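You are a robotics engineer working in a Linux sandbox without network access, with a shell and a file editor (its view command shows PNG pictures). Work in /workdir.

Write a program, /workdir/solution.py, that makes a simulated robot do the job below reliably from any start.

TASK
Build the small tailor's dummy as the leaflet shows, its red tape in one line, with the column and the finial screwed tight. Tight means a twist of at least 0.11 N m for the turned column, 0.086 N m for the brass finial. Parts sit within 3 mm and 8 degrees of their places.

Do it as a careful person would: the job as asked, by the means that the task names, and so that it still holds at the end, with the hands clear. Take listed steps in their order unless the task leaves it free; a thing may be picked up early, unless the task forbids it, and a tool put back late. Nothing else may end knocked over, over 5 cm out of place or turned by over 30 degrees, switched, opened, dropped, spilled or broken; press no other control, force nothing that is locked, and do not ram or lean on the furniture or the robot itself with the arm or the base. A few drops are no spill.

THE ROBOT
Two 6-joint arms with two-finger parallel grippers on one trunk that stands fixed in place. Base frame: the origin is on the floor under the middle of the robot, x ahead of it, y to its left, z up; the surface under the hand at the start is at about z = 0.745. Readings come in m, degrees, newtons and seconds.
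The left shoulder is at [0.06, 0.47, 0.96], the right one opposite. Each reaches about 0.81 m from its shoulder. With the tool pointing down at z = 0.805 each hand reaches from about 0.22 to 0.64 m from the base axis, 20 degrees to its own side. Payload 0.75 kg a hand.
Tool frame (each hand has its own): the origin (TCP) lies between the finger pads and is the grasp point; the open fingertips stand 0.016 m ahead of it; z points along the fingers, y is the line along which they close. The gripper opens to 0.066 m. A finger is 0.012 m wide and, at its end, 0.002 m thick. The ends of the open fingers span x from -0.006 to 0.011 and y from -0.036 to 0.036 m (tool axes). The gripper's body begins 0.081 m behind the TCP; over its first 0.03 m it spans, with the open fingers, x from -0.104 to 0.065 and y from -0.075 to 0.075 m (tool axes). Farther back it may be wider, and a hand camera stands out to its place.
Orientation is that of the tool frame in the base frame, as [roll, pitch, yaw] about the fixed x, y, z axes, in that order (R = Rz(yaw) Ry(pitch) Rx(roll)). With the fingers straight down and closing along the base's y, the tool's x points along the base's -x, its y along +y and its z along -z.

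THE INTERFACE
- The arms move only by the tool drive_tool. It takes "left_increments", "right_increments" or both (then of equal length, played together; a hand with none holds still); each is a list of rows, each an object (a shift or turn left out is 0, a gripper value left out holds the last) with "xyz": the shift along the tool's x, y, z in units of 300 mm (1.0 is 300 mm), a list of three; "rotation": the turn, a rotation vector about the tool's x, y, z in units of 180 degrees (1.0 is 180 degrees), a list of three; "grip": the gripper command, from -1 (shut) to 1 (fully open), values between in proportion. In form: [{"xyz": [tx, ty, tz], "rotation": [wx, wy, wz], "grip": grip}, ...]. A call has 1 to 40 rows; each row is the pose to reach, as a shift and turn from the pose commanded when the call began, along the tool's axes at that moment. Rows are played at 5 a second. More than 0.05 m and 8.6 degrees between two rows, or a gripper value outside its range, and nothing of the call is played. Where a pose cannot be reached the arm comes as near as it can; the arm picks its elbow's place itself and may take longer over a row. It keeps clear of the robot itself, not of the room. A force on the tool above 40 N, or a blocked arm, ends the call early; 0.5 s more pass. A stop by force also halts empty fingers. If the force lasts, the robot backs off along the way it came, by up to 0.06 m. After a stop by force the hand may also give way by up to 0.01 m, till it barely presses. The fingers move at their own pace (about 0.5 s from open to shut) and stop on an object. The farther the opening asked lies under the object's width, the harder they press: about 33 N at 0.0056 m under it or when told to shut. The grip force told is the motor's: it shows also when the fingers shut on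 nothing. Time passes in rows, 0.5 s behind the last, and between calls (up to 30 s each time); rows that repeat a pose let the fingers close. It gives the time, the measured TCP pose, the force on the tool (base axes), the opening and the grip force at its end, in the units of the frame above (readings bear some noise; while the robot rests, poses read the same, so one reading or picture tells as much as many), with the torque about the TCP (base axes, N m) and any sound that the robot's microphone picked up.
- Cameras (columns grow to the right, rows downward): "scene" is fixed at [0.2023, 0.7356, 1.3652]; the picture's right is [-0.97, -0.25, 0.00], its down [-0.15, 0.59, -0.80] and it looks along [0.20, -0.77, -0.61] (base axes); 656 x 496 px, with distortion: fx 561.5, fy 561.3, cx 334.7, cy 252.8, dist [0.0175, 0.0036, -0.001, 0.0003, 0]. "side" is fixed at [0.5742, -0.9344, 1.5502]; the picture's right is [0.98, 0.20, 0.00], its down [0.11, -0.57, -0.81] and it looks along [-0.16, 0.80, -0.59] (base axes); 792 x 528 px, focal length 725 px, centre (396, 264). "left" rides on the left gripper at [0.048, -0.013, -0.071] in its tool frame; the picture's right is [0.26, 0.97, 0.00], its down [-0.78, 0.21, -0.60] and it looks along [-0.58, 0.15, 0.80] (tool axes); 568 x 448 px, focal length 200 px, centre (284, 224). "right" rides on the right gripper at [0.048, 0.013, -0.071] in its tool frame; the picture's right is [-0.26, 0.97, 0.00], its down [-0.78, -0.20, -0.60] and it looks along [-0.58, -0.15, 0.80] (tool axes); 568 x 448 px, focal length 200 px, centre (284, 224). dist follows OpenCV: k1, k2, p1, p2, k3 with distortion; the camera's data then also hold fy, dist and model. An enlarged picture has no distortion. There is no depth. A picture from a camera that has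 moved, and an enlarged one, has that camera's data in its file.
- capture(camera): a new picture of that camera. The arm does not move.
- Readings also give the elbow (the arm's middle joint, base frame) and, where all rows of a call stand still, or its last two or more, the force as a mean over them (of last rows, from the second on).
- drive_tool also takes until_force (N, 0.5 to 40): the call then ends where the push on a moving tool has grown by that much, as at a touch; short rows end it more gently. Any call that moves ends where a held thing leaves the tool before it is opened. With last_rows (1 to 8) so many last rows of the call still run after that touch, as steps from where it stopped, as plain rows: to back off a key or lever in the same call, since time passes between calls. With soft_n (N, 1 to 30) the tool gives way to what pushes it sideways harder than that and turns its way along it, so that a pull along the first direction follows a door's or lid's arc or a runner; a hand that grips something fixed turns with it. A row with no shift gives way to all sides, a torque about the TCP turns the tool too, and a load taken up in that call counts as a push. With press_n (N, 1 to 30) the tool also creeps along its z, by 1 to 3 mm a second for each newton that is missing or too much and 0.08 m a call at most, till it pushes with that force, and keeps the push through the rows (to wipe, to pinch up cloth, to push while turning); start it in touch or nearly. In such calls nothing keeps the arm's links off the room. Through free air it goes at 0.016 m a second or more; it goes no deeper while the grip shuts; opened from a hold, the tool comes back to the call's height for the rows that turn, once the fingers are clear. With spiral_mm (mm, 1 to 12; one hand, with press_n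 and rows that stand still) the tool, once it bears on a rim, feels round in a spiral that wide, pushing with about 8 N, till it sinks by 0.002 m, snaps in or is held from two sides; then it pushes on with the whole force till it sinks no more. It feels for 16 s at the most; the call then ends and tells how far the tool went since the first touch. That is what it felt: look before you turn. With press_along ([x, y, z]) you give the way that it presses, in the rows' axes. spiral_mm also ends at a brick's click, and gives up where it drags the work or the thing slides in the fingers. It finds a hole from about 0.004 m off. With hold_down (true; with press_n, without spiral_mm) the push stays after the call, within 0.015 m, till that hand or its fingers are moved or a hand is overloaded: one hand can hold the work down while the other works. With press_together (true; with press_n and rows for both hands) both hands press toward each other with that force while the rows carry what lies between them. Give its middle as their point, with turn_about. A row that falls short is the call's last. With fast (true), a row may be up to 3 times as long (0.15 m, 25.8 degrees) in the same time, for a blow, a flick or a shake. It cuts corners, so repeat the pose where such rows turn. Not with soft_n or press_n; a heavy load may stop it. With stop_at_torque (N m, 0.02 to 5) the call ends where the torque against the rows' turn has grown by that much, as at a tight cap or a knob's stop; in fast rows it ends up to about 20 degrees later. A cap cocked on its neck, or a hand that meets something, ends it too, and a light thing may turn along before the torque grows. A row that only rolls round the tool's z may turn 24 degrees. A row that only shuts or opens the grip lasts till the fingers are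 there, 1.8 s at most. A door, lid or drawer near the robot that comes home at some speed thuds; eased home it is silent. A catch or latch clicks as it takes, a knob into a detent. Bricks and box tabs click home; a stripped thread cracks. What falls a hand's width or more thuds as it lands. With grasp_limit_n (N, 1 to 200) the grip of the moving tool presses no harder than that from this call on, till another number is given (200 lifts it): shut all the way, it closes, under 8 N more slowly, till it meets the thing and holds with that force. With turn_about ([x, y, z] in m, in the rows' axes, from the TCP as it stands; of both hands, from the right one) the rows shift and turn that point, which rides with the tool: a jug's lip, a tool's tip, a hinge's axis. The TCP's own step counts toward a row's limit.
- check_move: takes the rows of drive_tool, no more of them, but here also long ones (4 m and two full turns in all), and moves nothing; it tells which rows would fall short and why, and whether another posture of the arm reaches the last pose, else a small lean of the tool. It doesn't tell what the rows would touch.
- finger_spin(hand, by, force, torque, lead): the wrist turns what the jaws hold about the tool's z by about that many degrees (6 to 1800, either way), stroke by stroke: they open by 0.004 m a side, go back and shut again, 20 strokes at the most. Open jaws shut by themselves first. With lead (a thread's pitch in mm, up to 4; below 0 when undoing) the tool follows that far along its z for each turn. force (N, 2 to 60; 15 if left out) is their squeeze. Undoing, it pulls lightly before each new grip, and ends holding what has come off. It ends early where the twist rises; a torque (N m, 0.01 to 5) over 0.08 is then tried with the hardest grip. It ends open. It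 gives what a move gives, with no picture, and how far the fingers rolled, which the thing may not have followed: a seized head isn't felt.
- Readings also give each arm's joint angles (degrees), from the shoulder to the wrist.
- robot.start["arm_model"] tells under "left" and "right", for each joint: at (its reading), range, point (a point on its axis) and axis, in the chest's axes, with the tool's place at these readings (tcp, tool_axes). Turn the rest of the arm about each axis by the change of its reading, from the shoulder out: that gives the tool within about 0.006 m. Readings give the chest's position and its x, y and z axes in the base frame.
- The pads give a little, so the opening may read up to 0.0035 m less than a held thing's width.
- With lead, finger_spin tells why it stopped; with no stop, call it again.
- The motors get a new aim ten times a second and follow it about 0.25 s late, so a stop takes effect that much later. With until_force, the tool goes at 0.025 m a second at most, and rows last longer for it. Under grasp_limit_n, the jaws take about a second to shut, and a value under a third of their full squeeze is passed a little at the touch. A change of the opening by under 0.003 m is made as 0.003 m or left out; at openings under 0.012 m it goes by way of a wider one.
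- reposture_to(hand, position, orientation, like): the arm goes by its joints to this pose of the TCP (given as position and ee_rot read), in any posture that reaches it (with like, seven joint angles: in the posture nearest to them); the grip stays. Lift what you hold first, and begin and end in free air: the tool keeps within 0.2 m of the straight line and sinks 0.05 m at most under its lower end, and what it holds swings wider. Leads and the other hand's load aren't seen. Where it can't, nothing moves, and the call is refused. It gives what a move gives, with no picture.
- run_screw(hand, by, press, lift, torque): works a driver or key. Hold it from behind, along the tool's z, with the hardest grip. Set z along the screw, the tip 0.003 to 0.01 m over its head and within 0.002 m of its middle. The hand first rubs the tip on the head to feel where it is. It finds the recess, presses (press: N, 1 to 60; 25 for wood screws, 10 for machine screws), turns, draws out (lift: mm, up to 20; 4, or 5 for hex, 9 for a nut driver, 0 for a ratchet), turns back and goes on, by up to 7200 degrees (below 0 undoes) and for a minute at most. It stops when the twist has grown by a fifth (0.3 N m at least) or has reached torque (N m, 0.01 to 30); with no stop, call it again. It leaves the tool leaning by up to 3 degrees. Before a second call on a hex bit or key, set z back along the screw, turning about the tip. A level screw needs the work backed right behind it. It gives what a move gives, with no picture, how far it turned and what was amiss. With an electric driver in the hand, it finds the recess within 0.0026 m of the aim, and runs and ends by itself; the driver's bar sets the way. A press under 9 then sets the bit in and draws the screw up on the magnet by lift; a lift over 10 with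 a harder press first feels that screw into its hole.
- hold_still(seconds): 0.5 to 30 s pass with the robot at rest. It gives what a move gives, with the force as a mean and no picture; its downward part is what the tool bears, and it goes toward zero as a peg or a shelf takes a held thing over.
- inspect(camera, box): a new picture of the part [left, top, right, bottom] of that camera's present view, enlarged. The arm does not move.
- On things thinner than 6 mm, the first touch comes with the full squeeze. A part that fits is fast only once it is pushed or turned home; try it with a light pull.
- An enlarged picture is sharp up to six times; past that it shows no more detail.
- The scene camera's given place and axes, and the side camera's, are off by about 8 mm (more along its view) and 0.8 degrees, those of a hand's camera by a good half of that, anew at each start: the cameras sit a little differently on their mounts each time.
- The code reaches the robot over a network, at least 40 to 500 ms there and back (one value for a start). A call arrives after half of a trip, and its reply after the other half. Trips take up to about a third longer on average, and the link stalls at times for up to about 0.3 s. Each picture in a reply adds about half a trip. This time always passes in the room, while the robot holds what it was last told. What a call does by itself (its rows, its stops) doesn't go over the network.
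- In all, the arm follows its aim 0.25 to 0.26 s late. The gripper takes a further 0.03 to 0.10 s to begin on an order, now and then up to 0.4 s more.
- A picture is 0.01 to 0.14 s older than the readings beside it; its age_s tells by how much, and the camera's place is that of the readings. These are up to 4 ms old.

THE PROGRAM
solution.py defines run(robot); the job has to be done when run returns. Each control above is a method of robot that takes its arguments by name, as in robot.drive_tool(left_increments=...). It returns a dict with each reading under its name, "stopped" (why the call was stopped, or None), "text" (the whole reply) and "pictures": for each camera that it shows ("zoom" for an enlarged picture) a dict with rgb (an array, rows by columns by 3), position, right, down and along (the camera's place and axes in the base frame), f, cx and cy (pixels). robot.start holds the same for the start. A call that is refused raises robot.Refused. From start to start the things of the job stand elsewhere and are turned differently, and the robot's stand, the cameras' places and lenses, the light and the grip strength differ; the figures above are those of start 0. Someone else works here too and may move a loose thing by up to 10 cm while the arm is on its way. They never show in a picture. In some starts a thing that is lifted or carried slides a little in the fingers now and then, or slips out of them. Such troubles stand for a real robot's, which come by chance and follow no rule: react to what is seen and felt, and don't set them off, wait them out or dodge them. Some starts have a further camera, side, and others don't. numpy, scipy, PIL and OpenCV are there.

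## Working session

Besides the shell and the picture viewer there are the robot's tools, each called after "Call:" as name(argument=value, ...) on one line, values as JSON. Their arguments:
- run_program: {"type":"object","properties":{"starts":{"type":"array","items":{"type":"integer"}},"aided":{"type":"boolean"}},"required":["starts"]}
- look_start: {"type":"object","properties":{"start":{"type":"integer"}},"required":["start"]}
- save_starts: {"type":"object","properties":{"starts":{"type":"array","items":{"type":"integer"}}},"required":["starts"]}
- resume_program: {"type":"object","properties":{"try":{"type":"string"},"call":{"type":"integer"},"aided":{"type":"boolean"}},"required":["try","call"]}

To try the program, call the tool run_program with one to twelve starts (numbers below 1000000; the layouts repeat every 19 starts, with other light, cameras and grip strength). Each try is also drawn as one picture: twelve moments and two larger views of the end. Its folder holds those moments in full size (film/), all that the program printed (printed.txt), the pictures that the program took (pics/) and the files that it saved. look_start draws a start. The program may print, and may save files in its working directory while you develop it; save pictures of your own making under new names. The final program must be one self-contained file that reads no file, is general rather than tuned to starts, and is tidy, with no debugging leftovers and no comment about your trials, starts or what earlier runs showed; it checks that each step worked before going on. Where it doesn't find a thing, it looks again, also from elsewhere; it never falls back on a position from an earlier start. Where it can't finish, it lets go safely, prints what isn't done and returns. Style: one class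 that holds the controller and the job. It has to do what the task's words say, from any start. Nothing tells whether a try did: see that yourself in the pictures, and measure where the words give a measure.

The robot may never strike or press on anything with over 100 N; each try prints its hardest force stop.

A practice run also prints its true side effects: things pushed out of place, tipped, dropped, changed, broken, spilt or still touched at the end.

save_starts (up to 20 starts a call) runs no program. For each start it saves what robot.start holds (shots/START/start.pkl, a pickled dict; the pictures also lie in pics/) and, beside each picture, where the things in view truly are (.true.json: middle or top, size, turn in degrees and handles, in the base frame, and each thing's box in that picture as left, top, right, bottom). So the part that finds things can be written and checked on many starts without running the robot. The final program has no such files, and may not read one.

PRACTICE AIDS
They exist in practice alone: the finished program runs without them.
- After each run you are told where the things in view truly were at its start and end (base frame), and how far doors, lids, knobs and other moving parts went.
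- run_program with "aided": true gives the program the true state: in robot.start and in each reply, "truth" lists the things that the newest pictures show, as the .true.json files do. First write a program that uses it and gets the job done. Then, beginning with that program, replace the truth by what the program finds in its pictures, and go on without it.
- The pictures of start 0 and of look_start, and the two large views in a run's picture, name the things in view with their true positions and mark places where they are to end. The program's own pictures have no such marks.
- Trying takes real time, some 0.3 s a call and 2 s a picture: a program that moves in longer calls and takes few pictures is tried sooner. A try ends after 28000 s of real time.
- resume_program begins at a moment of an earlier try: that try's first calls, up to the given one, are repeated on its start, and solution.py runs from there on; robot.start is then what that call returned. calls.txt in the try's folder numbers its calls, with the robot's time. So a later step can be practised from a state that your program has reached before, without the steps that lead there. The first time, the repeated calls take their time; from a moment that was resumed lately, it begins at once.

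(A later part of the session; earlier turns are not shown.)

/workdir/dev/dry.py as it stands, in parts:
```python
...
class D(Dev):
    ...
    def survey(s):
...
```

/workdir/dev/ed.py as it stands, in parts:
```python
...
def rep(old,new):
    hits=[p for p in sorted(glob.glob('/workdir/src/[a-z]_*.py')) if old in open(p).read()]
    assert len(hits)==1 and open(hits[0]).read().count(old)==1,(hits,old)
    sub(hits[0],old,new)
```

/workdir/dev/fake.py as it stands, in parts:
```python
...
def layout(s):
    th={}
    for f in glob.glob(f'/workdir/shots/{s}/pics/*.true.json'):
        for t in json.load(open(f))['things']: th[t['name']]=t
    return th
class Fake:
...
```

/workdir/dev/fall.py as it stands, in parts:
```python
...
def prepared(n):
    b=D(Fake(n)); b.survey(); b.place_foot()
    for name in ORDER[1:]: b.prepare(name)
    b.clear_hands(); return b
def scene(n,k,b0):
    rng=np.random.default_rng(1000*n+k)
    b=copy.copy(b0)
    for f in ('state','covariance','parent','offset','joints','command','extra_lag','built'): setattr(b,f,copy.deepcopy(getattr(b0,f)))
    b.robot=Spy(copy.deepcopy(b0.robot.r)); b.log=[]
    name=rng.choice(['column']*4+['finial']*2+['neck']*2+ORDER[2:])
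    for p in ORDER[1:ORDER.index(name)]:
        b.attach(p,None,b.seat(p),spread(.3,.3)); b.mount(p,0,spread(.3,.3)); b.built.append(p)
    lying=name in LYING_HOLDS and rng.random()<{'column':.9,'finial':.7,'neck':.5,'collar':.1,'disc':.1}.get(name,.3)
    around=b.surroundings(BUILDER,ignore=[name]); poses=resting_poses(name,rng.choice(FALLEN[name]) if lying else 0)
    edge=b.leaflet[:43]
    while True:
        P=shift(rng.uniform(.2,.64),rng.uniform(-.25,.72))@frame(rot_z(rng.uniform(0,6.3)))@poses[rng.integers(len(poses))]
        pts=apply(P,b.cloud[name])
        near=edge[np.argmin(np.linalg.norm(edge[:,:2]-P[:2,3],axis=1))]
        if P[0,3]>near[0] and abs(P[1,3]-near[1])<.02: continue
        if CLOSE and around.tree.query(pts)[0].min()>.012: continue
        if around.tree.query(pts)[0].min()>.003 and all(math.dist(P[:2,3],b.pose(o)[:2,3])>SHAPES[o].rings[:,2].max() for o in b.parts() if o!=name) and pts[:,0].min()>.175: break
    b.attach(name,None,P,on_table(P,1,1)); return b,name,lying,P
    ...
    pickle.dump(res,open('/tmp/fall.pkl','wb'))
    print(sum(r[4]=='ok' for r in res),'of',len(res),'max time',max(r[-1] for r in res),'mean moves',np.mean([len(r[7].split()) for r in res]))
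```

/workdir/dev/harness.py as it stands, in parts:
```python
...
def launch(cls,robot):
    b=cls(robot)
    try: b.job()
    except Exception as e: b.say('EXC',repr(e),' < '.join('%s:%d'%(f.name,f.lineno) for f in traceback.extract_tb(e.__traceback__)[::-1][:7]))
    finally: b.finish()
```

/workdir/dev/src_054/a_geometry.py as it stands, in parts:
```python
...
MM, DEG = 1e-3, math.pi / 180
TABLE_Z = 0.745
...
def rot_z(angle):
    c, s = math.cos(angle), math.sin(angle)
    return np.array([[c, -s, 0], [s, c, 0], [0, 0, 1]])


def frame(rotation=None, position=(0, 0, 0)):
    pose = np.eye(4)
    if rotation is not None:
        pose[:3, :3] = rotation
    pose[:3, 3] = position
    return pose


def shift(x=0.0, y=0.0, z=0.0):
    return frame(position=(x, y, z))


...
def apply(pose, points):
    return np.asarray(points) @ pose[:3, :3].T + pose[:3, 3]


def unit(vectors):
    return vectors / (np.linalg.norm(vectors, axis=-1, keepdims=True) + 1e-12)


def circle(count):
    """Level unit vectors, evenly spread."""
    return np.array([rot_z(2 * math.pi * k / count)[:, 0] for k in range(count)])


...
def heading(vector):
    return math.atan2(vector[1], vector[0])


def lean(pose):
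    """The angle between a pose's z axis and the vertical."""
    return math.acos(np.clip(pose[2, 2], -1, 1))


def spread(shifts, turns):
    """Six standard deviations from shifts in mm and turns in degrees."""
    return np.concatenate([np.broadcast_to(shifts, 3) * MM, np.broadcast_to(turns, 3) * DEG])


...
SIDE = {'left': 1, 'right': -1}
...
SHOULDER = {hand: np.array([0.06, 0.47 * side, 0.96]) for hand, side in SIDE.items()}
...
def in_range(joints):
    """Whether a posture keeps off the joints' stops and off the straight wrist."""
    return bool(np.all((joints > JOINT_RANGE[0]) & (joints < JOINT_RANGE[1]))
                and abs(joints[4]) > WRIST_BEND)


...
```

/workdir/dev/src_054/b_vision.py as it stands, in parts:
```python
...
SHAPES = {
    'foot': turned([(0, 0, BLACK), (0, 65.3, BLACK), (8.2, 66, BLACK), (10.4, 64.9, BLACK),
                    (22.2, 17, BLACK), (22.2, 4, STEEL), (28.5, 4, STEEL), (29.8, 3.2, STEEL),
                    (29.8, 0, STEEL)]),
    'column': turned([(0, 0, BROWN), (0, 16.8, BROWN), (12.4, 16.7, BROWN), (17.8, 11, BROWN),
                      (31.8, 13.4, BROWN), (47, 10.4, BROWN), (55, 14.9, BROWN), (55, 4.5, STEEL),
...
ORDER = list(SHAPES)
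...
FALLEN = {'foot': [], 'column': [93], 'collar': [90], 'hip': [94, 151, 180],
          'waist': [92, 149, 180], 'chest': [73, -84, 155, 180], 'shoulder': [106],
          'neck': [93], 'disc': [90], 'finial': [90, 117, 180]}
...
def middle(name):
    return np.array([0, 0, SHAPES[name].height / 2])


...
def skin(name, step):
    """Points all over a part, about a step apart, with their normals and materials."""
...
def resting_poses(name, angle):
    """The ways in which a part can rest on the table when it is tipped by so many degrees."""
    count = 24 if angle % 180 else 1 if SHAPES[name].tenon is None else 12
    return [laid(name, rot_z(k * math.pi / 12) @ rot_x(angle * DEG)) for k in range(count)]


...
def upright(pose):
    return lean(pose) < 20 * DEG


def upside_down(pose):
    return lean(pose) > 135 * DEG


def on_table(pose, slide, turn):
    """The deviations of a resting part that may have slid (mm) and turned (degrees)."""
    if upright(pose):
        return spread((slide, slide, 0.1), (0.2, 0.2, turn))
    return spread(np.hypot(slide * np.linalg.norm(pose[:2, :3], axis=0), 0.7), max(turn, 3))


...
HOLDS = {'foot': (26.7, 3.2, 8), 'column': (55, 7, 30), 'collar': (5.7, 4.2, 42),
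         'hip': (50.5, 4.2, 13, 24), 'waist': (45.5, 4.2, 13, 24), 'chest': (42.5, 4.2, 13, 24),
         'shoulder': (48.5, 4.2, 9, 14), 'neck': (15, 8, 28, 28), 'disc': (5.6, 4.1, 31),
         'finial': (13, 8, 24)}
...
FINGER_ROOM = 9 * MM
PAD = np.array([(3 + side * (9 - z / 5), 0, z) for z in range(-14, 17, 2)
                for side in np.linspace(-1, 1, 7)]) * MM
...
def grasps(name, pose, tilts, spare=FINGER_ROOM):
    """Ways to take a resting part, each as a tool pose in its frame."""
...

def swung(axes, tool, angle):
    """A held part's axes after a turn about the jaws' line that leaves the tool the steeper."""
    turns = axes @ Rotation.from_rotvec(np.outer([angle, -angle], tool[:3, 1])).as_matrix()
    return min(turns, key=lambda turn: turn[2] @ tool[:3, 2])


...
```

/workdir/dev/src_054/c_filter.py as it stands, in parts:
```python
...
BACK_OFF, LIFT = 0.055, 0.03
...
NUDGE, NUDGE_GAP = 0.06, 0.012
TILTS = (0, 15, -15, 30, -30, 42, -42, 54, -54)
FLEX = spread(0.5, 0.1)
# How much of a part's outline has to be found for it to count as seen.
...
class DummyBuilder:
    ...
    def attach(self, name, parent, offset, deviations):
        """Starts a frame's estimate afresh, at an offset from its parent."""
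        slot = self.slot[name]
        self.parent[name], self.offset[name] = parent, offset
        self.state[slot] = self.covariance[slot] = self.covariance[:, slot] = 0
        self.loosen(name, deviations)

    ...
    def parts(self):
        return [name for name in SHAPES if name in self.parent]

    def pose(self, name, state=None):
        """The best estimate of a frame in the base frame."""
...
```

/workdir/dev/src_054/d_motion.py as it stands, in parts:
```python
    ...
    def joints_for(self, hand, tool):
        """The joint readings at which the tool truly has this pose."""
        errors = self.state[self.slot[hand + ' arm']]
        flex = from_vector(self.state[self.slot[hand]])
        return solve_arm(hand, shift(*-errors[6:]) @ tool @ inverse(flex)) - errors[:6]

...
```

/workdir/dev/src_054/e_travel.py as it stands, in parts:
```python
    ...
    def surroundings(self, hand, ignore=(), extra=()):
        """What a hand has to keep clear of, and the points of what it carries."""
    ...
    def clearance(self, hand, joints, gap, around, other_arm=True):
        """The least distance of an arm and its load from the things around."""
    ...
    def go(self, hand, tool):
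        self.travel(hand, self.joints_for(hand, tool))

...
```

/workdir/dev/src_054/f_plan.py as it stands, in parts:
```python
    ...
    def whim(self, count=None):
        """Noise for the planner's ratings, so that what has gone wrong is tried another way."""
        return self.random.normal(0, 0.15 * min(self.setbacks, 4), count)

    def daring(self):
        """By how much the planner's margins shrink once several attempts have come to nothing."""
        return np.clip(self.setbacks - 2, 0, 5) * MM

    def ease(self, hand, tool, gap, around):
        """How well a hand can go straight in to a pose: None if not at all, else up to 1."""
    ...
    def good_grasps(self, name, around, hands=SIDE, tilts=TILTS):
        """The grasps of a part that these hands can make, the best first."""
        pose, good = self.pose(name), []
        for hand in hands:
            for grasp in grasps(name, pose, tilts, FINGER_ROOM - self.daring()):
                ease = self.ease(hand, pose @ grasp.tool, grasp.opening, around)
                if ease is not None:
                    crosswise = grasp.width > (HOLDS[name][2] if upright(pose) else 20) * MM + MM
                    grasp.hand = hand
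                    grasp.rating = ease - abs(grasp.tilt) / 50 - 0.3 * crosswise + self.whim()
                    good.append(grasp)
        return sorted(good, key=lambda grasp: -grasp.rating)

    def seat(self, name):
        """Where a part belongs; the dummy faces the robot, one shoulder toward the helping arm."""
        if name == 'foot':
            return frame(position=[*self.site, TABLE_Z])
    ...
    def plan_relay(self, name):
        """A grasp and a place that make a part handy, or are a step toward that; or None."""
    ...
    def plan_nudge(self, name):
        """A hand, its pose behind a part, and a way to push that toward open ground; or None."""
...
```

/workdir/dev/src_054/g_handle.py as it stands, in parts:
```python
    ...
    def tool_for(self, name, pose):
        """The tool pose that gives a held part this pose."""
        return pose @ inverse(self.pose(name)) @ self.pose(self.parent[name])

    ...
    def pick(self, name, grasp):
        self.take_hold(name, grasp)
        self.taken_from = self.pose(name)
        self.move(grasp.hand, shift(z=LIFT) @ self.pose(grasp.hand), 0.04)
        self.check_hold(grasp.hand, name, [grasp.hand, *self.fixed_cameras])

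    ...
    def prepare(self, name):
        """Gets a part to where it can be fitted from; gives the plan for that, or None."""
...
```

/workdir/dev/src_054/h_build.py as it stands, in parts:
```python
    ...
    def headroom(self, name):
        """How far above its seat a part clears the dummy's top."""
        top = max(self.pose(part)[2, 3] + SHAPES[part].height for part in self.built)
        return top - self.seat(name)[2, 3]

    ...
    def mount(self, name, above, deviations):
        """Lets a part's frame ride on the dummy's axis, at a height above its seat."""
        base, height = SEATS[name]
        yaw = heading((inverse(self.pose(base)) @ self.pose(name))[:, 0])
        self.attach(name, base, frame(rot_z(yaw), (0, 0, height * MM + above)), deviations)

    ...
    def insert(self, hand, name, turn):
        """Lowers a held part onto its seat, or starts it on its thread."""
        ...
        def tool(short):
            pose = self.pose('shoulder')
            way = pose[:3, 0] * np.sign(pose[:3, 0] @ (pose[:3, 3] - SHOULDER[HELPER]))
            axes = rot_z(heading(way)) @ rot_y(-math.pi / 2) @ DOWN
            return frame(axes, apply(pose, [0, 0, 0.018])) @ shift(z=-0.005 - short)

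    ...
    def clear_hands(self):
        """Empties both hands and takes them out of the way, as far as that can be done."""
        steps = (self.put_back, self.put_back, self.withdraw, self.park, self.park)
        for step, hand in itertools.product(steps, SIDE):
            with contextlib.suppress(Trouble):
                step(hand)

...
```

View /tmp/s.jpg

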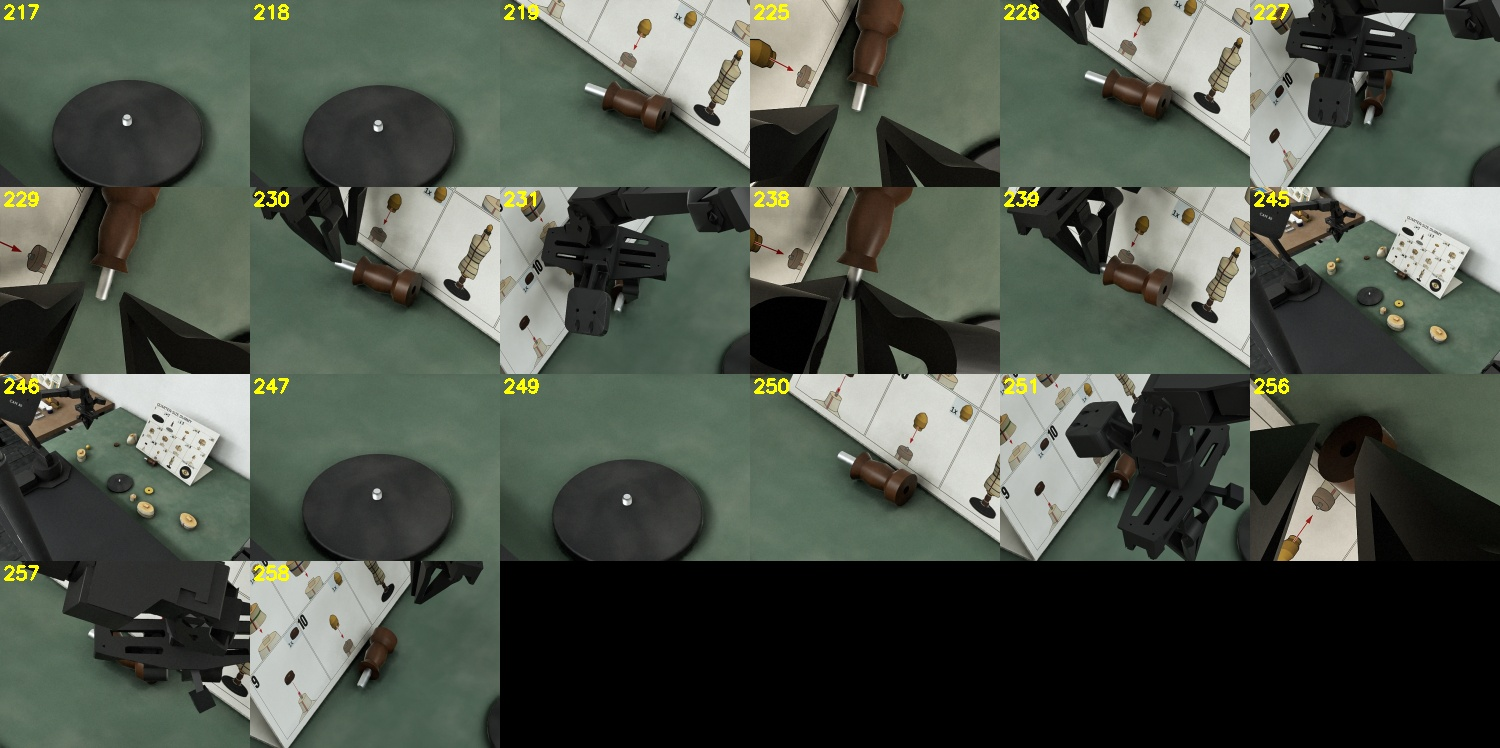

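View /tmp/s2.jpg

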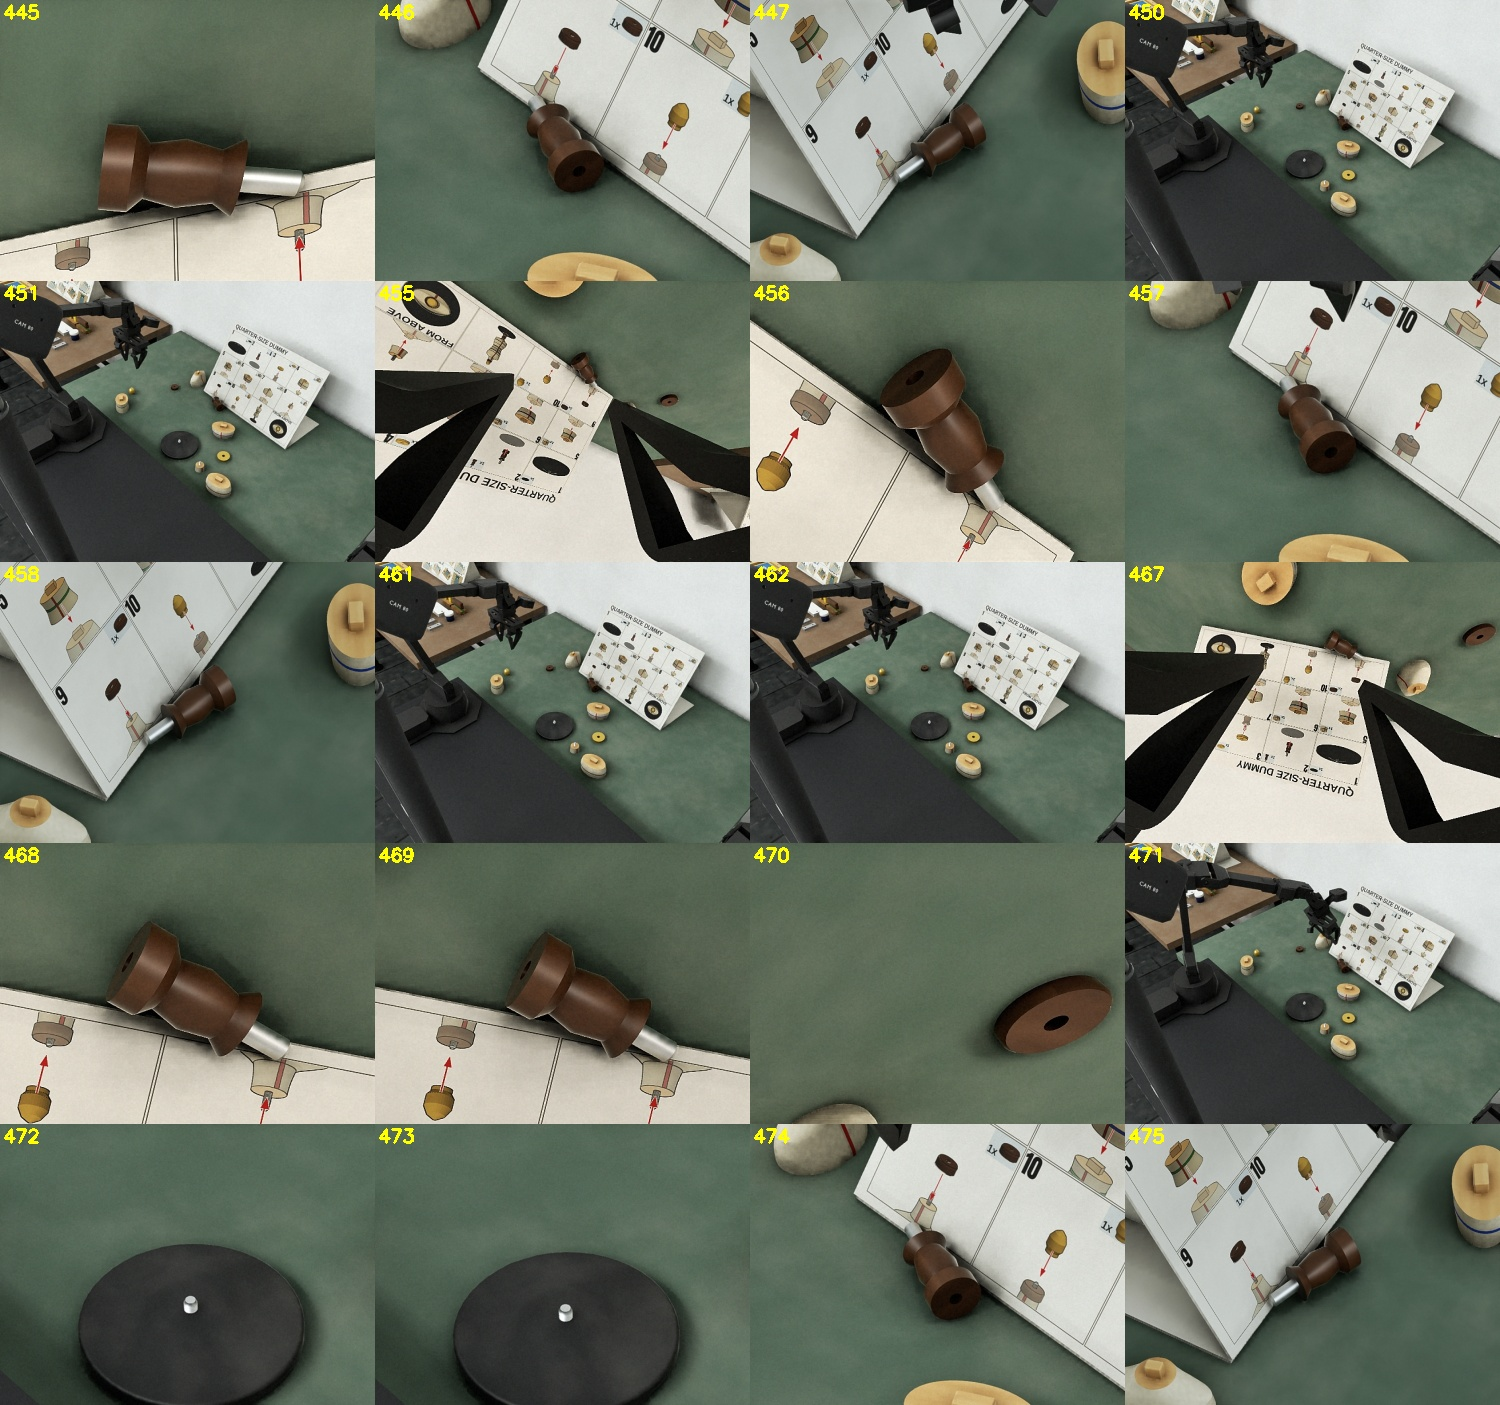

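```bash
cd /workdir && grep -n -i "finger" src/b_vision.py src/c_filter.py | head -30; sed -n '/^def finger_outline/,/^def [a-eg-z]/p' src/b_vision.py | head -40; cat dev/where.py | head -30; cat dev/ed.py; cat build.sh
```

```text
src/b_vision.py:238:def finger_outline(gap):
src/b_vision.py:239:    """The edges of both fingers as the hand's own camera sees them, in the tool frame."""
src/b_vision.py:254:# Per part, in mm: the height at which the pads take it, how far the fingertips
src/b_vision.py:263:FINGER_ROOM = 9 * MM
src/b_vision.py:285:def grasps(name, pose, tilts, spare=FINGER_ROOM):
src/c_filter.py:4:# How far a part that cannot be grasped is pushed, and how far apart the fingers are for that.
src/c_filter.py:175:        return self.reply[hand + '_finger_gap']
src/c_filter.py:235:            return lambda pose: finger_outline(self.gap(name))
src/c_filter.py:253:        """Fits a part, or a hand's fingers, near where it is expected; None if it isn't there."""
src/c_filter.py:319:        """Looks at a hand's fingers as long as it is unclear where its camera sits."""
def finger_outline(gap):
    """The edges of both fingers as the hand's own camera sees them, in the tool frame."""
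    corners = np.array([[14.04, 15.41, -14], [8.78, 0.07, 16],
                        [-1.42, -0.16, 15.43], [-12.17, 2.87, -14]]) * MM + [0, gap / 2, 0]
    rows = []
    for k, (first, last, count) in enumerate([(0.1, 0.95, 16), (0.25, 0.8, 8), (0.05, 0.7, 12)]):
        along = corners[k + 1] - corners[k]
        for level, side in itertools.product(np.linspace(first, last, count), (-1, 1)):
            point = corners[k] + along * level
            vectors = np.array([point, unit(along), unit(corners.mean(0) - point)]) * [1, side, 1]
            rows.append([*vectors.ravel(), BLACK, UNLIKE])
    return np.array(rows)


# ----------------------------------------------------------------------- grasps

# Per part, in mm: the height at which the pads take it, how far the fingertips
# reach below that, and its width there across y and, for a tenon, across x.
HOLDS = {'foot': (26.7, 3.2, 8), 'column': (55, 7, 30), 'collar': (5.7, 4.2, 42),
         'hip': (50.5, 4.2, 13, 24), 'waist': (45.5, 4.2, 13, 24), 'chest': (42.5, 4.2, 13, 24),
         'shoulder': (48.5, 4.2, 9, 14), 'neck': (15, 8, 28, 28), 'disc': (5.6, 4.1, 31),
         'finial': (13, 8, 24)}
LYING_HOLDS = {'column': [(69, 7, 9), (31, 7, 27)], 'collar': [(5, 6, 42)], 'hip': [(54.5, 5, 24)],
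               'waist': [(49.5, 5, 24)], 'chest': [(46.5, 5, 24)], 'shoulder': [(52.5, 5, 14)],
               'neck': [(15, 7, 28)], 'disc': [(4.8, 6, 31)], 'finial': [(14, 6, 24)]}
FINGER_ROOM = 9 * MM
PAD = np.array([(3 + side * (9 - z / 5), 0, z) for z in range(-14, 17, 2)
                for side in np.linspace(-1, 1, 7)]) * MM


def pinches(name, pose):
import sys,json,glob,os,cv2,numpy as np
# crops of all pictures of a run that show a given point
run,out=sys.argv[1:3]; p=np.array(eval(sys.argv[3])); a,b=int(sys.argv[4]),int(sys.argv[5]); R=float(sys.argv[6]); minpx=float(sys.argv[7])
ims=[]
for n in range(a,b+1):
    f=f'runs/{run}/pics/{n:03d}_zoom'
    if not os.path.exists(f+'.png'): continue
    j=json.load(open(f+'.json')); d=p-j['position']; z=d@j['along']
    if z<.02: continue
    u,v=j['cx']+j['f']*(d@j['right'])/z,j['cy']+j['f']*(d@j['down'])/z; r=j['f']*R/z
    im=cv2.imread(f+'.png'); h,w=im.shape[:2]
    if r<minpx or not(0<u<w and 0<v<h): continue
    s=75/r; c=cv2.warpAffine(im,np.array([[s,0,75-s*u],[0,s,75-s*v]]),(150,150)); cv2.putText(c,str(n),(2,14),0,.5,(0,255,255),1); ims.append(c)
print(len(ims)); ims=ims[:80]; ims+=[ims[0]*0]*(-len(ims)%10)
cv2.imwrite(out,np.vstack([np.hstack(ims[i:i+10]) for i in range(0,len(ims),10)]))
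def sub(path, old, new, count=1):
    s=open(path).read()
    assert old in s, (path, old)
    open(path,'w').write(s.replace(old,new,count))
def cut(path, start, end, new):
    s=open(path).read()
    i=s.index(start); j=s.index(end,i) if end else len(s)
    open(path,'w').write(s[:i]+new+s[j:])
import glob
A,B,C,D,E,S,F,G,H=sorted(glob.glob('/workdir/src/[a-z]_*.py'))
def rep(old,new):
    hits=[p for p in sorted(glob.glob('/workdir/src/[a-z]_*.py')) if old in open(p).read()]
    assert len(hits)==1 and open(hits[0]).read().count(old)==1,(hits,old)
    sub(hits[0],old,new)
#!/bin/sh
cd /workdir; cat src/[a-z]_*.py > dev/main.py; python3 -c "import sys; sys.path.insert(0,'dev'); import main"
```

```bash
cd /workdir && cat > dev/case244.py <<'EOF'
import sys; sys.argv=sys.argv[:1]; sys.path.insert(0,'/workdir/dev')
from dry import *
def make():
    th=layout(16)
    for n,c,y in [('dummy foot',(.32,.241),-11),('brass collar',(.392,.1),7),('chest block',(.471,.179),-61),('turned column',(.571,.308),75)]:
        th[n]['centre'][:2]=c; th[n]['yaw']=y
    b=D(Fake(16,th)); b.survey(); b.built=['foot']; b.site=b.pose('foot')[:2,3]; b.clear_hands(); return b
if __name__=='__main__':
    b=make(); name='column'; P=b.pose(name); around=b.surroundings('left',ignore=[name])
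    print(P, 'to leaflet',cKDTree(b.leaflet).query(apply(P,b.cloud[name]))[0].min()/MM, b.leaflet[[0,42]])
    for b.setbacks in (1,4,7):
        rows=[]
        for h in SIDE:
            for g in grasps(name,P,TILTS,FINGER_ROOM-b.daring()):
                ps=np.array([b.joints_for(h,p) for p in (P@g.tool,P@g.tool@shift(z=-BACK_OFF),shift(z=LIFT)@P@g.tool)])
                if all(in_range(p) for p in ps): rows.append('%s%d/w%d:%d%s'%(h[0],g.tilt,g.width/MM,min(b.clearance(h,p,g.opening,around,False) for p in ps)/MM,'' if b.ease(h,P@g.tool,g.opening,around) is None else '*'))
        print(b.setbacks,' '.join(rows)); t=time.time()
        print(' relay',b.plan_relay(name) is not None,'nudge',b.plan_nudge(name) is not None,time.time()-t)
EOF
python dev/case244.py
```

```text
[[-0.01 -0.97  0.26  0.56]
 [-0.05  0.26  0.96  0.27]
 [-1.    0.   -0.05  0.76]
 [ 0.    0.    0.    1.  ]] to leaflet 4.960105128177495 [[ 0.57 -0.02  0.74]
 [ 0.59  0.4   0.74]]
1 l0/w9:-17 l0/w9:-17 l0/w27:-12 l0/w27:-12 l15/w9:-25 l15/w27:-17 l15/w27:-10 l-15/w9:-23 l-15/w27:-10 l-15/w27:-15 l30/w9:-35 l30/w27:-27 l30/w27:-9 l-30/w9:-32 l-30/w27:-9 l-30/w27:-25 l42/w9:-40 l42/w27:-37 l42/w27:-11 l-42/w9:-38 l-42/w27:-10 l-42/w27:-34 l54/w27:-36 l-54/w9:-32 l-54/w27:-39
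 relay False nudge True 0.4561002254486084
4 l0/w9:-17 l0/w9:-17 l0/w27:-11 l0/w27:-11 l15/w9:-25 l15/w27:-17 l15/w27:-8 l-15/w9:-23 l-15/w27:-8 l-15/w27:-15 l30/w9:-35 l30/w27:-27 l30/w27:-8 l-30/w9:-32 l-30/w27:-7 l-30/w27:-25 l42/w9:-40 l42/w27:-37 l42/w27:-9 l-42/w9:-38 l-42/w27:-9 l-42/w27:-34 l54/w27:-36 l-54/w9:-32 l-54/w27:-39
 relay False nudge True 0.525576114654541
7 l0/w9:-17 l0/w9:-17 l0/w27:-8 l0/w27:-8 l15/w9:-25 l15/w27:-17 l15/w27:-5 l-15/w9:-23 l-15/w27:-5 l-15/w27:-15 l30/w9:-35 l30/w27:-27 l30/w27:-5 l-30/w9:-32 l-30/w27:-5 l-30/w27:-25 l42/w9:-40 l42/w27:-37 l42/w27:-7 l-42/w9:-38 l-42/w27:-6 l-42/w27:-34 l54/w27:-36 l-54/w9:-32 l-54/w27:-39
 relay False nudge True 0.696580171585083
```

```bash
cd /workdir && cat > dev/touch.py <<'EOF'
"""Offline: a round part has rolled until it touches something (mostly the leaflet)."""
import sys; args=sys.argv[1:]; sys.argv=sys.argv[:1]; sys.path.insert(0,'/workdir/dev')
import fall
from fall import *
def scene(n,k,b0):
    rng=np.random.default_rng(1000*n+k)
    b=copy.copy(b0)
    for f in ('state','covariance','parent','offset','joints','command','extra_lag','built','leaflet','random'): setattr(b,f,copy.deepcopy(getattr(b0,f)))
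    b.robot=Spy(copy.deepcopy(b0.robot.r)); b.log=[]
    name=rng.choice(['column']*6+['finial']*2+['neck']*2+['disc','collar'])
    for p in ORDER[1:ORDER.index(name)]:
        b.attach(p,None,b.seat(p),spread(.3,.3)); b.mount(p,0,spread(.3,.3)); b.built.append(p)
    L=b.leaflet; o,u,v=L[0],L[42]-L[0],L[-43]-L[0]
    fine=np.array([o+u*a+v*c for a in np.linspace(0,1,211) for c in np.linspace(0,.25,38)])
    lt=cKDTree(fine); others=cKDTree(np.vstack([apply(b.pose(p),skin(p,2*MM)[0]) for p in b.parts() if p!=name]))
    pts0=skin(name,2*MM)[0]; lying=name not in ('disc','collar')
    poses=resting_poses(name,rng.choice(FALLEN[name][:2]) if lying else 0)
    while True:
        if WHAT=='leaflet':
            ax=rng.choice([90,-90])+rng.normal(0,14 if name=='column' else 40); P=poses[0]
            P=shift(*(o+u*rng.uniform(.1,.97))[:2])@shift(x=-.06)@frame(rot_z(ax*DEG-heading(P[:,2])))@P; way=np.array([1,0,0])
        else:
            P=shift(rng.uniform(.25,.55),rng.uniform(-.1,.6))@frame(rot_z(rng.uniform(0,6.3)))@poses[0]; way=unit(np.cross(P[:3,2],[0,0,1]))*rng.choice([-1,1]) if lying else circle(16)[rng.integers(16)]
        if others.query(apply(P,pts0))[0].min()<.004 or any(math.dist(P[:2,3],b.pose(p)[:2,3])<SHAPES[p].rings[:,2].max() for p in b.parts() if p!=name): continue
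        for i in range(200):
            pts=apply(P,pts0); dl,do=lt.query(pts)[0].min(),others.query(pts)[0].min(); d=min(dl,do)
            if d<.0012 or pts[:,0].min()<.176: break
            P=shift(*way*min(max(d-.001,.0005),.004))@P
        if (dl<.0012 if WHAT=='leaflet' else do<.0012 or pts[:,0].min()<.176): break
    c=L[:43].mean(0); b.leaflet=apply(shift(*c)@frame(rot_z(rng.normal(0,.7*DEG)),[rng.normal(0,.0025),0,0])@shift(*-c),L)
    b.attach(name,None,P,on_table(P,1,1)); return b,name,lying,P
def trial(n):
    b0=prepared(n); out=[]
    for k in range(N):
        b,name,lying,P=scene(n,k,b0); t=time.time()
        for b.setbacks in range(1,16):
            try:
                plan=b.prepare(name); r='ok' if plan else 'FAIL'
                if plan: b.pick(name,plan[0]); b.go(plan[0].hand,b.tool_for(name,b.seat(name)@shift(z=b.headroom(name)+.02)@plan[1]))
            except Trouble as e: r='TROUBLE '+str(e)
            if r=='ok': break
            b.clear_hands()
        log=[x for x in b.log if x!='NONUDGE'][:7]+['s%d'%b.setbacks]
        out.append((n,k,name,round(lean(P)/DEG),r,np.round(apply(P,middle(name))[:2],3),round(heading(P[:,2 if lying else 0])/DEG),' '.join(log),round(time.time()-t,1)))
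    return out
WHAT=os.environ.get('WHAT','leaflet'); N=4
if __name__=='__main__':
    N=int(args[0]); ns=list(map(int,args[1:])) or range(19)
    with mp.Pool(2) as p: res=[]; [(res.extend(o),[print(*r,flush=True) for r in o if r[4]!='ok']) for o in p.imap_unordered(trial,ns)]
    pickle.dump(res,open('/tmp/touch_%s.pkl'%WHAT,'wb'))
    print(sum(r[4]=='ok' for r in res),'of',len(res),'max time',max(r[-1] for r in res),'with nudges',sum('NUDGE' in r[7] for r in res),'mean setbacks %.1f'%np.mean([int(r[7].split()[-1][1:]) for r in res]))
EOF
export OMP_NUM_THREADS=1; time timeout 570 python dev/touch.py 3 2>&1 | cut -c1-170 | tail -40
```

```text
Traceback (most recent call last):
  File "/workdir/dev/touch.py", line 48, in <module>
    N=int(args[0]); ns=list(map(int,args[1:])) or range(19)
          ~~~~^^^
IndexError: list index out of range
real	0m0.463s
user	0m0.406s
sys	0m0.040s
```

```bash
cd /workdir && sed -i 's/^import sys; args=sys.argv\[1:\]; sys.argv/import sys; ARGS=sys.argv[1:]; sys.argv/; s/N=int(args\[0\]); ns=list(map(int,args\[1:\]))/N=int(ARGS[0]); ns=list(map(int,ARGS[1:]))/' dev/touch.py; export OMP_NUM_THREADS=1; time timeout 570 python dev/touch.py 3 2>&1 | cut -c1-170 | tail -40
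```

```text
0 1 column 93 FAIL [ 0.63 -0.04] -78 s15 4.9
1 0 column 93 FAIL [0.63 0.08] -97 dis:l15>(51,36) s15 6.8
1 1 disc 0 FAIL [ 0.63 -0.02] -95 s15 6.3
1 2 finial 90 FAIL [0.64 0.05] -37 s15 6.3
2 0 column 93 FAIL [ 0.64 -0.08] -78 s15 4.0
2 1 column 93 FAIL [0.65 0.08] 73 s15 4.9
3 0 neck 93 FAIL [0.63 0.18] 64 s15 6.1
3 2 column 93 FAIL [0.62 0.25] 86 s15 5.6
4 0 disc 0 FAIL [ 0.63 -0.01] 76 s15 6.7
4 1 collar 0 FAIL [0.62 0.03] 76 s15 5.9
4 2 column 93 FAIL [ 0.63 -0.05] -87 s15 4.1
5 1 column 93 FAIL [0.6  0.03] 86 s15 4.7
7 2 column 93 FAIL [0.58 0.06] -100 s15 4.4
6 0 neck 93 FAIL [0.58 0.06] -6 s15 6.1
6 2 finial 117 FAIL [0.58 0.1 ] 111 s15 6.1
8 0 column 93 FAIL [0.59 0.16] 94 NUDGE>(59,6) NUDGE>(59,0) s15 7.2
8 2 column 93 FAIL [0.6  0.05] 83 NUDGE>(59,-4) s15 5.2
9 1 column 93 FAIL [0.58 0.22] 83 nec:l0>(37,10) s15 9.1
9 2 finial 117 FAIL [0.59 0.33] -57 s15 10.6
10 0 column 93 FAIL [0.63 0.12] -79 s15 4.7
10 1 column 93 FAIL [0.63 0.04] -91 s15 4.4
11 0 neck 93 FAIL [0.64 0.08] -66 s15 5.1
12 0 column 93 FAIL [ 0.62 -0.03] 102 s15 3.9
12 1 disc 0 FAIL [0.63 0.09] 58 s15 8.0
15 0 column 93 FAIL [0.53 0.19] 84 s15 10.3
16 0 column 93 FAIL [0.57 0.32] -100 s15 7.8
17 0 column 93 FAIL [0.63 0.05] 95 s15 4.3
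17 1 column 93 FAIL [0.63 0.01] -78 s15 4.7
17 2 column 93 FAIL [0.63 0.06] -80 s15 4.3
18 0 column 93 FAIL [0.59 0.23] 92 s15 6.4
27 of 57 max time 10.6 with nudges 8 mean setbacks 8.8
real	2m20.063s
user	4m33.667s
sys	0m0.212s
```

```bash
cd /workdir && python - <<'EOF'
import sys; sys.path.insert(0,'dev')
from ed import *
rep('''def swung(axes, tool, angle):''','''def canted(name, pose, grasp, angle):
    """A grasp turned either way about the axis of a round part that lies, if the table allows."""
    if SHAPES[name].tenon is None and not upright(pose) and not upside_down(pose):
        aside = np.array([0, grasp.opening / 2, 0])
        for side in (1, -1):
            tool = frame(rot_z(side * angle)) @ grasp.tool
            pads = apply(pose @ tool, np.vstack([PAD + aside, PAD - aside]))
            if pads[:, 2].min() > TABLE_Z + 2 * MM:
                yield SimpleNamespace(**{**vars(grasp), 'tool': tool})


def swung(axes, tool, angle):''')
rep('''        pose, good = self.pose(name), []
        for hand in hands:
            for grasp in grasps(name, pose, tilts, FINGER_ROOM - self.daring()):
                ease = self.ease(hand, pose @ grasp.tool, grasp.opening, around)
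                if ease is not None:
                    crosswise = grasp.width > (HOLDS[name][2] if upright(pose) else 20) * MM + MM
                    grasp.hand = hand
                    grasp.rating = ease - abs(grasp.tilt) / 50 - 0.3 * crosswise + self.whim()
                    good.append(grasp)
        return sorted(good, key=lambda grasp: -grasp.rating)
''','''        pose, good = self.pose(name), []
        level = list(grasps(name, pose, tilts, FINGER_ROOM - min(self.daring(), 5 * MM)))
        for cant in CANTS:
            choice = [g for grasp in level for g in canted(name, pose, grasp, cant * DEG)]
            for hand, grasp in itertools.product(hands, choice if cant else level):
                ease = self.ease(hand, pose @ grasp.tool, grasp.opening, around)
                if ease is not None:
                    crosswise = grasp.width > (HOLDS[name][2] if upright(pose) else 20) * MM + MM
                    rating = ease - abs(grasp.tilt) / 50 - 0.3 * crosswise + self.whim()
                    good.append(SimpleNamespace(**vars(grasp), hand=hand, rating=rating))
            if good:
                break
        return sorted(good, key=lambda grasp: -grasp.rating)
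''')
rep('''TILTS = (0, 15, -15, 30, -30, 42, -42, 54, -54)
''','''# How far a grasp may lean, in degrees: about the jaws' line and, if need be, sideways.
TILTS, CANTS = (0, 15, -15, 30, -30, 42, -42, 54, -54), (0, 12, 22, 32, 42)
''')
EOF
./build.sh; export OMP_NUM_THREADS=1; time timeout 570 python dev/touch.py 3 2>&1 | cut -c1-170 | tail -40
```

```text
1 0 column 93 FAIL [0.63 0.08] -97 dis:l15>(51,36) s15 5.8
1 1 disc 0 FAIL [ 0.63 -0.02] -95 s15 6.5
1 2 finial 90 FAIL [0.64 0.05] -37 s15 6.7
3 0 neck 93 FAIL [0.63 0.18] 64 s15 7.3
4 0 disc 0 FAIL [ 0.63 -0.01] 76 s15 7.2
4 1 collar 0 FAIL [0.62 0.03] 76 s15 7.1
6 0 neck 93 FAIL [0.58 0.06] -6 s15 11.8
6 2 finial 117 FAIL [0.58 0.1 ] 111 s15 7.3
10 1 column 93 FAIL [0.63 0.04] -91 s15 5.1
9 2 finial 117 FAIL [0.59 0.33] -57 s15 12.0
11 0 neck 93 FAIL [0.64 0.08] -66 s15 6.0
12 0 column 93 FAIL [ 0.62 -0.03] 102 s15 5.5
12 1 disc 0 FAIL [0.63 0.09] 58 s15 7.6
17 1 column 93 FAIL [0.63 0.01] -78 s15 6.7
43 of 57 max time 12.0 with nudges 7 mean setbacks 5.6
real	1m58.378s
user	3m51.240s
sys	0m0.163s
```

```bash
cd /workdir && cat > dev/touchwhy.py <<'EOF'
import sys; cases=[tuple(map(int,a.split(':'))) for a in sys.argv[1:]]; sys.path.insert(0,'/workdir/dev')
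import touch
from touch import *
cache={}
for n,k in cases:
    if n not in cache: cache[n]=prepared(n)
    b,name,lying,P=touch.scene(n,k,cache[n]); around=b.surroundings('left',ignore=[name]); c=apply(P,middle(name)); b.setbacks=15
    near=sorted((round(cKDTree(apply(b.pose(o),b.cloud[o])).query(apply(P,b.cloud[name]))[0].min()/MM),o) for o in b.parts() if o!=name)[:2]
    print(n,k,name,round(lean(P)/DEG),np.round(c[:2],3),'axis',round(heading(P[:,2])/DEG),'near',near,'leaflet',round(cKDTree(b.leaflet).query(apply(P,b.cloud[name]))[0].min()/MM),'reach',[round(math.dist(c[:2],SHOULDER[h][:2]),2) for h in SIDE])
    rows=[]
    for h in SIDE:
        for g0 in grasps(name,P,TILTS,4*MM):
          for cant in CANTS:
           for g in (canted(name,P,g0,cant*DEG) if cant else [g0]):
            ps=np.array([b.joints_for(h,p) for p in (P@g.tool,P@g.tool@shift(z=-BACK_OFF),shift(z=LIFT)@P@g.tool)])
            if all(in_range(p) for p in ps):
                cl=min(b.clearance(h,p,g.opening,around,False) for p in ps)/MM
                rows.append((cl,'%s%d/c%d/w%d:%d%s'%(h[0],g.tilt,cant,g.width/MM,cl,'' if b.ease(h,P@g.tool,g.opening,around) is None else '*')))
    print('    ',len(rows),' '.join(r[1] for r in sorted(rows,reverse=True)[:10]), 'relay',b.plan_relay(name) is not None)
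EOF
python dev/touchwhy.py 6:0 6:2 9:2 3:0 1:0 1:1 4:1 10:1 12:1
```

```text
6 0 neck 93 [0.58 0.06] axis -6 near [(154, 'foot'), (203, 'column')] leaflet 4 reach [0.66, 0.75]
     13 l15/c12/w28:-11 l-30/c12/w28:-24 l30/c12/w28:-24 l-30/c0/w28:-44 l30/c0/w28:-45 l-42/c12/w28:-46 l42/c12/w28:-46 l-42/c12/w28:-46 l-42/c0/w28:-47 l-54/c12/w28:-48 relay False
6 2 finial 117 [0.58 0.1 ] axis 111 near [(153, 'foot'), (202, 'column')] leaflet 2 reach [0.64, 0.78]
     18 l42/c12/w24:-6 l-15/c12/w24:-7 l-54/c12/w24:-7 l30/c12/w24:-7 l-42/c12/w24:-7 l15/c12/w24:-7 l-30/c12/w24:-8 l54/c12/w24:-13 l30/c0/w24:-15 l-30/c0/w24:-15 relay False
9 2 finial 117 [0.59 0.33] axis -57 near [(154, 'foot'), (196, 'hip')] leaflet 1 reach [0.55, 0.96]
     27 l42/c12/w24:-3 l30/c12/w24:-4 l-42/c12/w24:-4 l0/c12/w24:-5 l30/c0/w24:-5 l-30/c12/w24:-5 l15/c12/w24:-5 l-30/c0/w24:-5 l42/c0/w24:-5 l-42/c0/w24:-5 relay False
3 0 neck 93 [0.63 0.18] axis 64 near [(234, 'disc'), (241, 'foot')] leaflet 1 reach [0.64, 0.86]
     22 l-15/c42/w38:-2 l-15/c22/w38:-4 l15/c42/w38:-4 l0/c32/w38:-5 l-30/c0/w38:-5 l-15/c12/w38:-5 l15/c32/w38:-5 l0/c22/w38:-6 l-30/c12/w38:-6 l-15/c0/w38:-6 relay False
1 0 column 93 [0.63 0.08] axis -97 near [(18, 'disc'), (93, 'neck')] leaflet 1 reach [0.69, 0.79]
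     2 l-30/c22/w27:1 l30/c22/w27:0 relay False
1 1 disc 0 [ 0.63 -0.02] axis 0 near [(246, 'foot'), (296, 'column')] leaflet 2 reach [0.75, 0.72]
     0  relay False
4 1 collar 0 [0.62 0.03] axis 0 near [(118, 'hip'), (189, 'foot')] leaflet 2 reach [0.71, 0.75]
     0  relay False
10 1 column 93 [0.63 0.04] axis -91 near [(136, 'chest'), (182, 'foot')] leaflet 1 reach [0.72, 0.76]
     0  relay False
12 1 disc 0 [0.63 0.09] axis 0 near [(108, 'finial'), (268, 'foot')] leaflet 2 reach [0.69, 0.79]
     6 l-42/c0/w31:-3 l42/c0/w31:-4 l-42/c0/w31:-20 l-30/c0/w31:-27 l42/c0/w31:-48 l-42/c0/w31:-48 relay False
```

```bash
cd /workdir && grep -h -o "leaflet ([^)]*)" runs/05*/printed.txt runs/04[5-9]*/printed.txt | tr '\n' ' '; echo; sed -n '/^def leaflet_votes/,/^def [a-km-z]/p' src/b_vision.py | head -40
```

```text
leaflet (2,-3,-1) leaflet (-1,-7,1) leaflet (3,-1,-1) leaflet (-17,2,-2) leaflet (-2,9,-1) leaflet (2,14,-0) leaflet (-1,13,-1) leaflet (9,5,-1) leaflet (-9,4,-0) leaflet (-6,5,-0) leaflet (9,3,0) leaflet (-4,-1,1) leaflet (2,7,-1) leaflet (-2,-0,0) leaflet (-1,-7,1) leaflet (-2,2,1) leaflet (-3,4,-0) 
def leaflet_votes(view, camera, stands):
    """For some places and turns of the leaflet, how well paper and cloth lie where they should."""
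    edge = np.linspace(-0.2, 0.2, 9)
    paper = [(0.004, y, 0.008) for y in edge]
    paper += [(z / 2, y, z) for y in (-0.2, 0.2) for z in (0.03, 0.06)]
    cloth = [(-0.008, y, 0) for y in edge]
    cloth += [(x, y, 0) for y in (-0.22, 0.22) for x in (-0.005, 0.005)]
    points = np.array(paper + cloth) @ stands[:, :3, :3].transpose(0, 2, 1) + stands[:, None, :3, 3]
    pixels = project(view.lens, apply(inverse(camera), points))
    white = odds_at(view, pixels, STEEL) / 2 + odds_at(view, pixels, LINEN)
    return (white - odds_at(view, pixels, CLOTH)) @ np.repeat([1, -1], [len(paper), len(cloth)])


def tape_votes(view, name, pose, turns, hidden):
```

```bash
cd /workdir && cat > solution.py <<'EOF'
import sys; sys.path.insert(0,'/workdir/dev')
from harness import *
import main
class S(Logged):
    def job(s):
        rec=[]; old=main.leaflet_votes
        def spy(view,camera,stands): rec.append((view,camera)); return old(view,camera,stands)
        main.leaflet_votes=spy
        s.survey()
        pickle.dump((rec,s.robot.other.get('leaflet'),s.leaflet,s.pose('scene camera')),open('leaf.pkl','wb'))
def run(robot): launch(S,robot)
EOF
sed -n '/def view(self/,/def close_up/p' src/c_filter.py; sed -n '/^def odds_at/,/^def [a-np-z]/p' src/b_vision.py
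```

```text
    def view(self, camera, box=None):
        """A new picture, whole or of a box, with its colours evened out."""
        box = (0, 0, *self.size[camera]) if box is None else box
        picture = self.robot.inspect(camera=camera, box=[int(v) for v in box])['pictures']['zoom']
        eye = camera + ' camera'
        if camera in SIDE:
            self.tool_moved(camera, picture_pose(picture) @ inverse(self.offset[eye]))
        image = cv2.GaussianBlur(picture['rgb'].astype(np.float32), (0, 0), 0.7)
        return SimpleNamespace(camera=camera, eye=eye, image=image * self.gains[camera],
                               lens=picture_lens(picture), odds=None)

    def close_up(self, camera, points, margin):
def odds_at(view, pixels, materials):
    """The probabilities of materials at some pixels; none outside the picture."""
    if view.odds is None:
        view.odds = material_odds(view.image)
    last = np.array(view.image.shape[1::-1]) - 1
    u, v = np.moveaxis(np.clip(pixels + 0.5, 0, last).astype(int), -1, 0)
    return view.odds[v, u, materials] * in_picture(view, pixels, 0)


def ground_odds(view, pixels, places):
```

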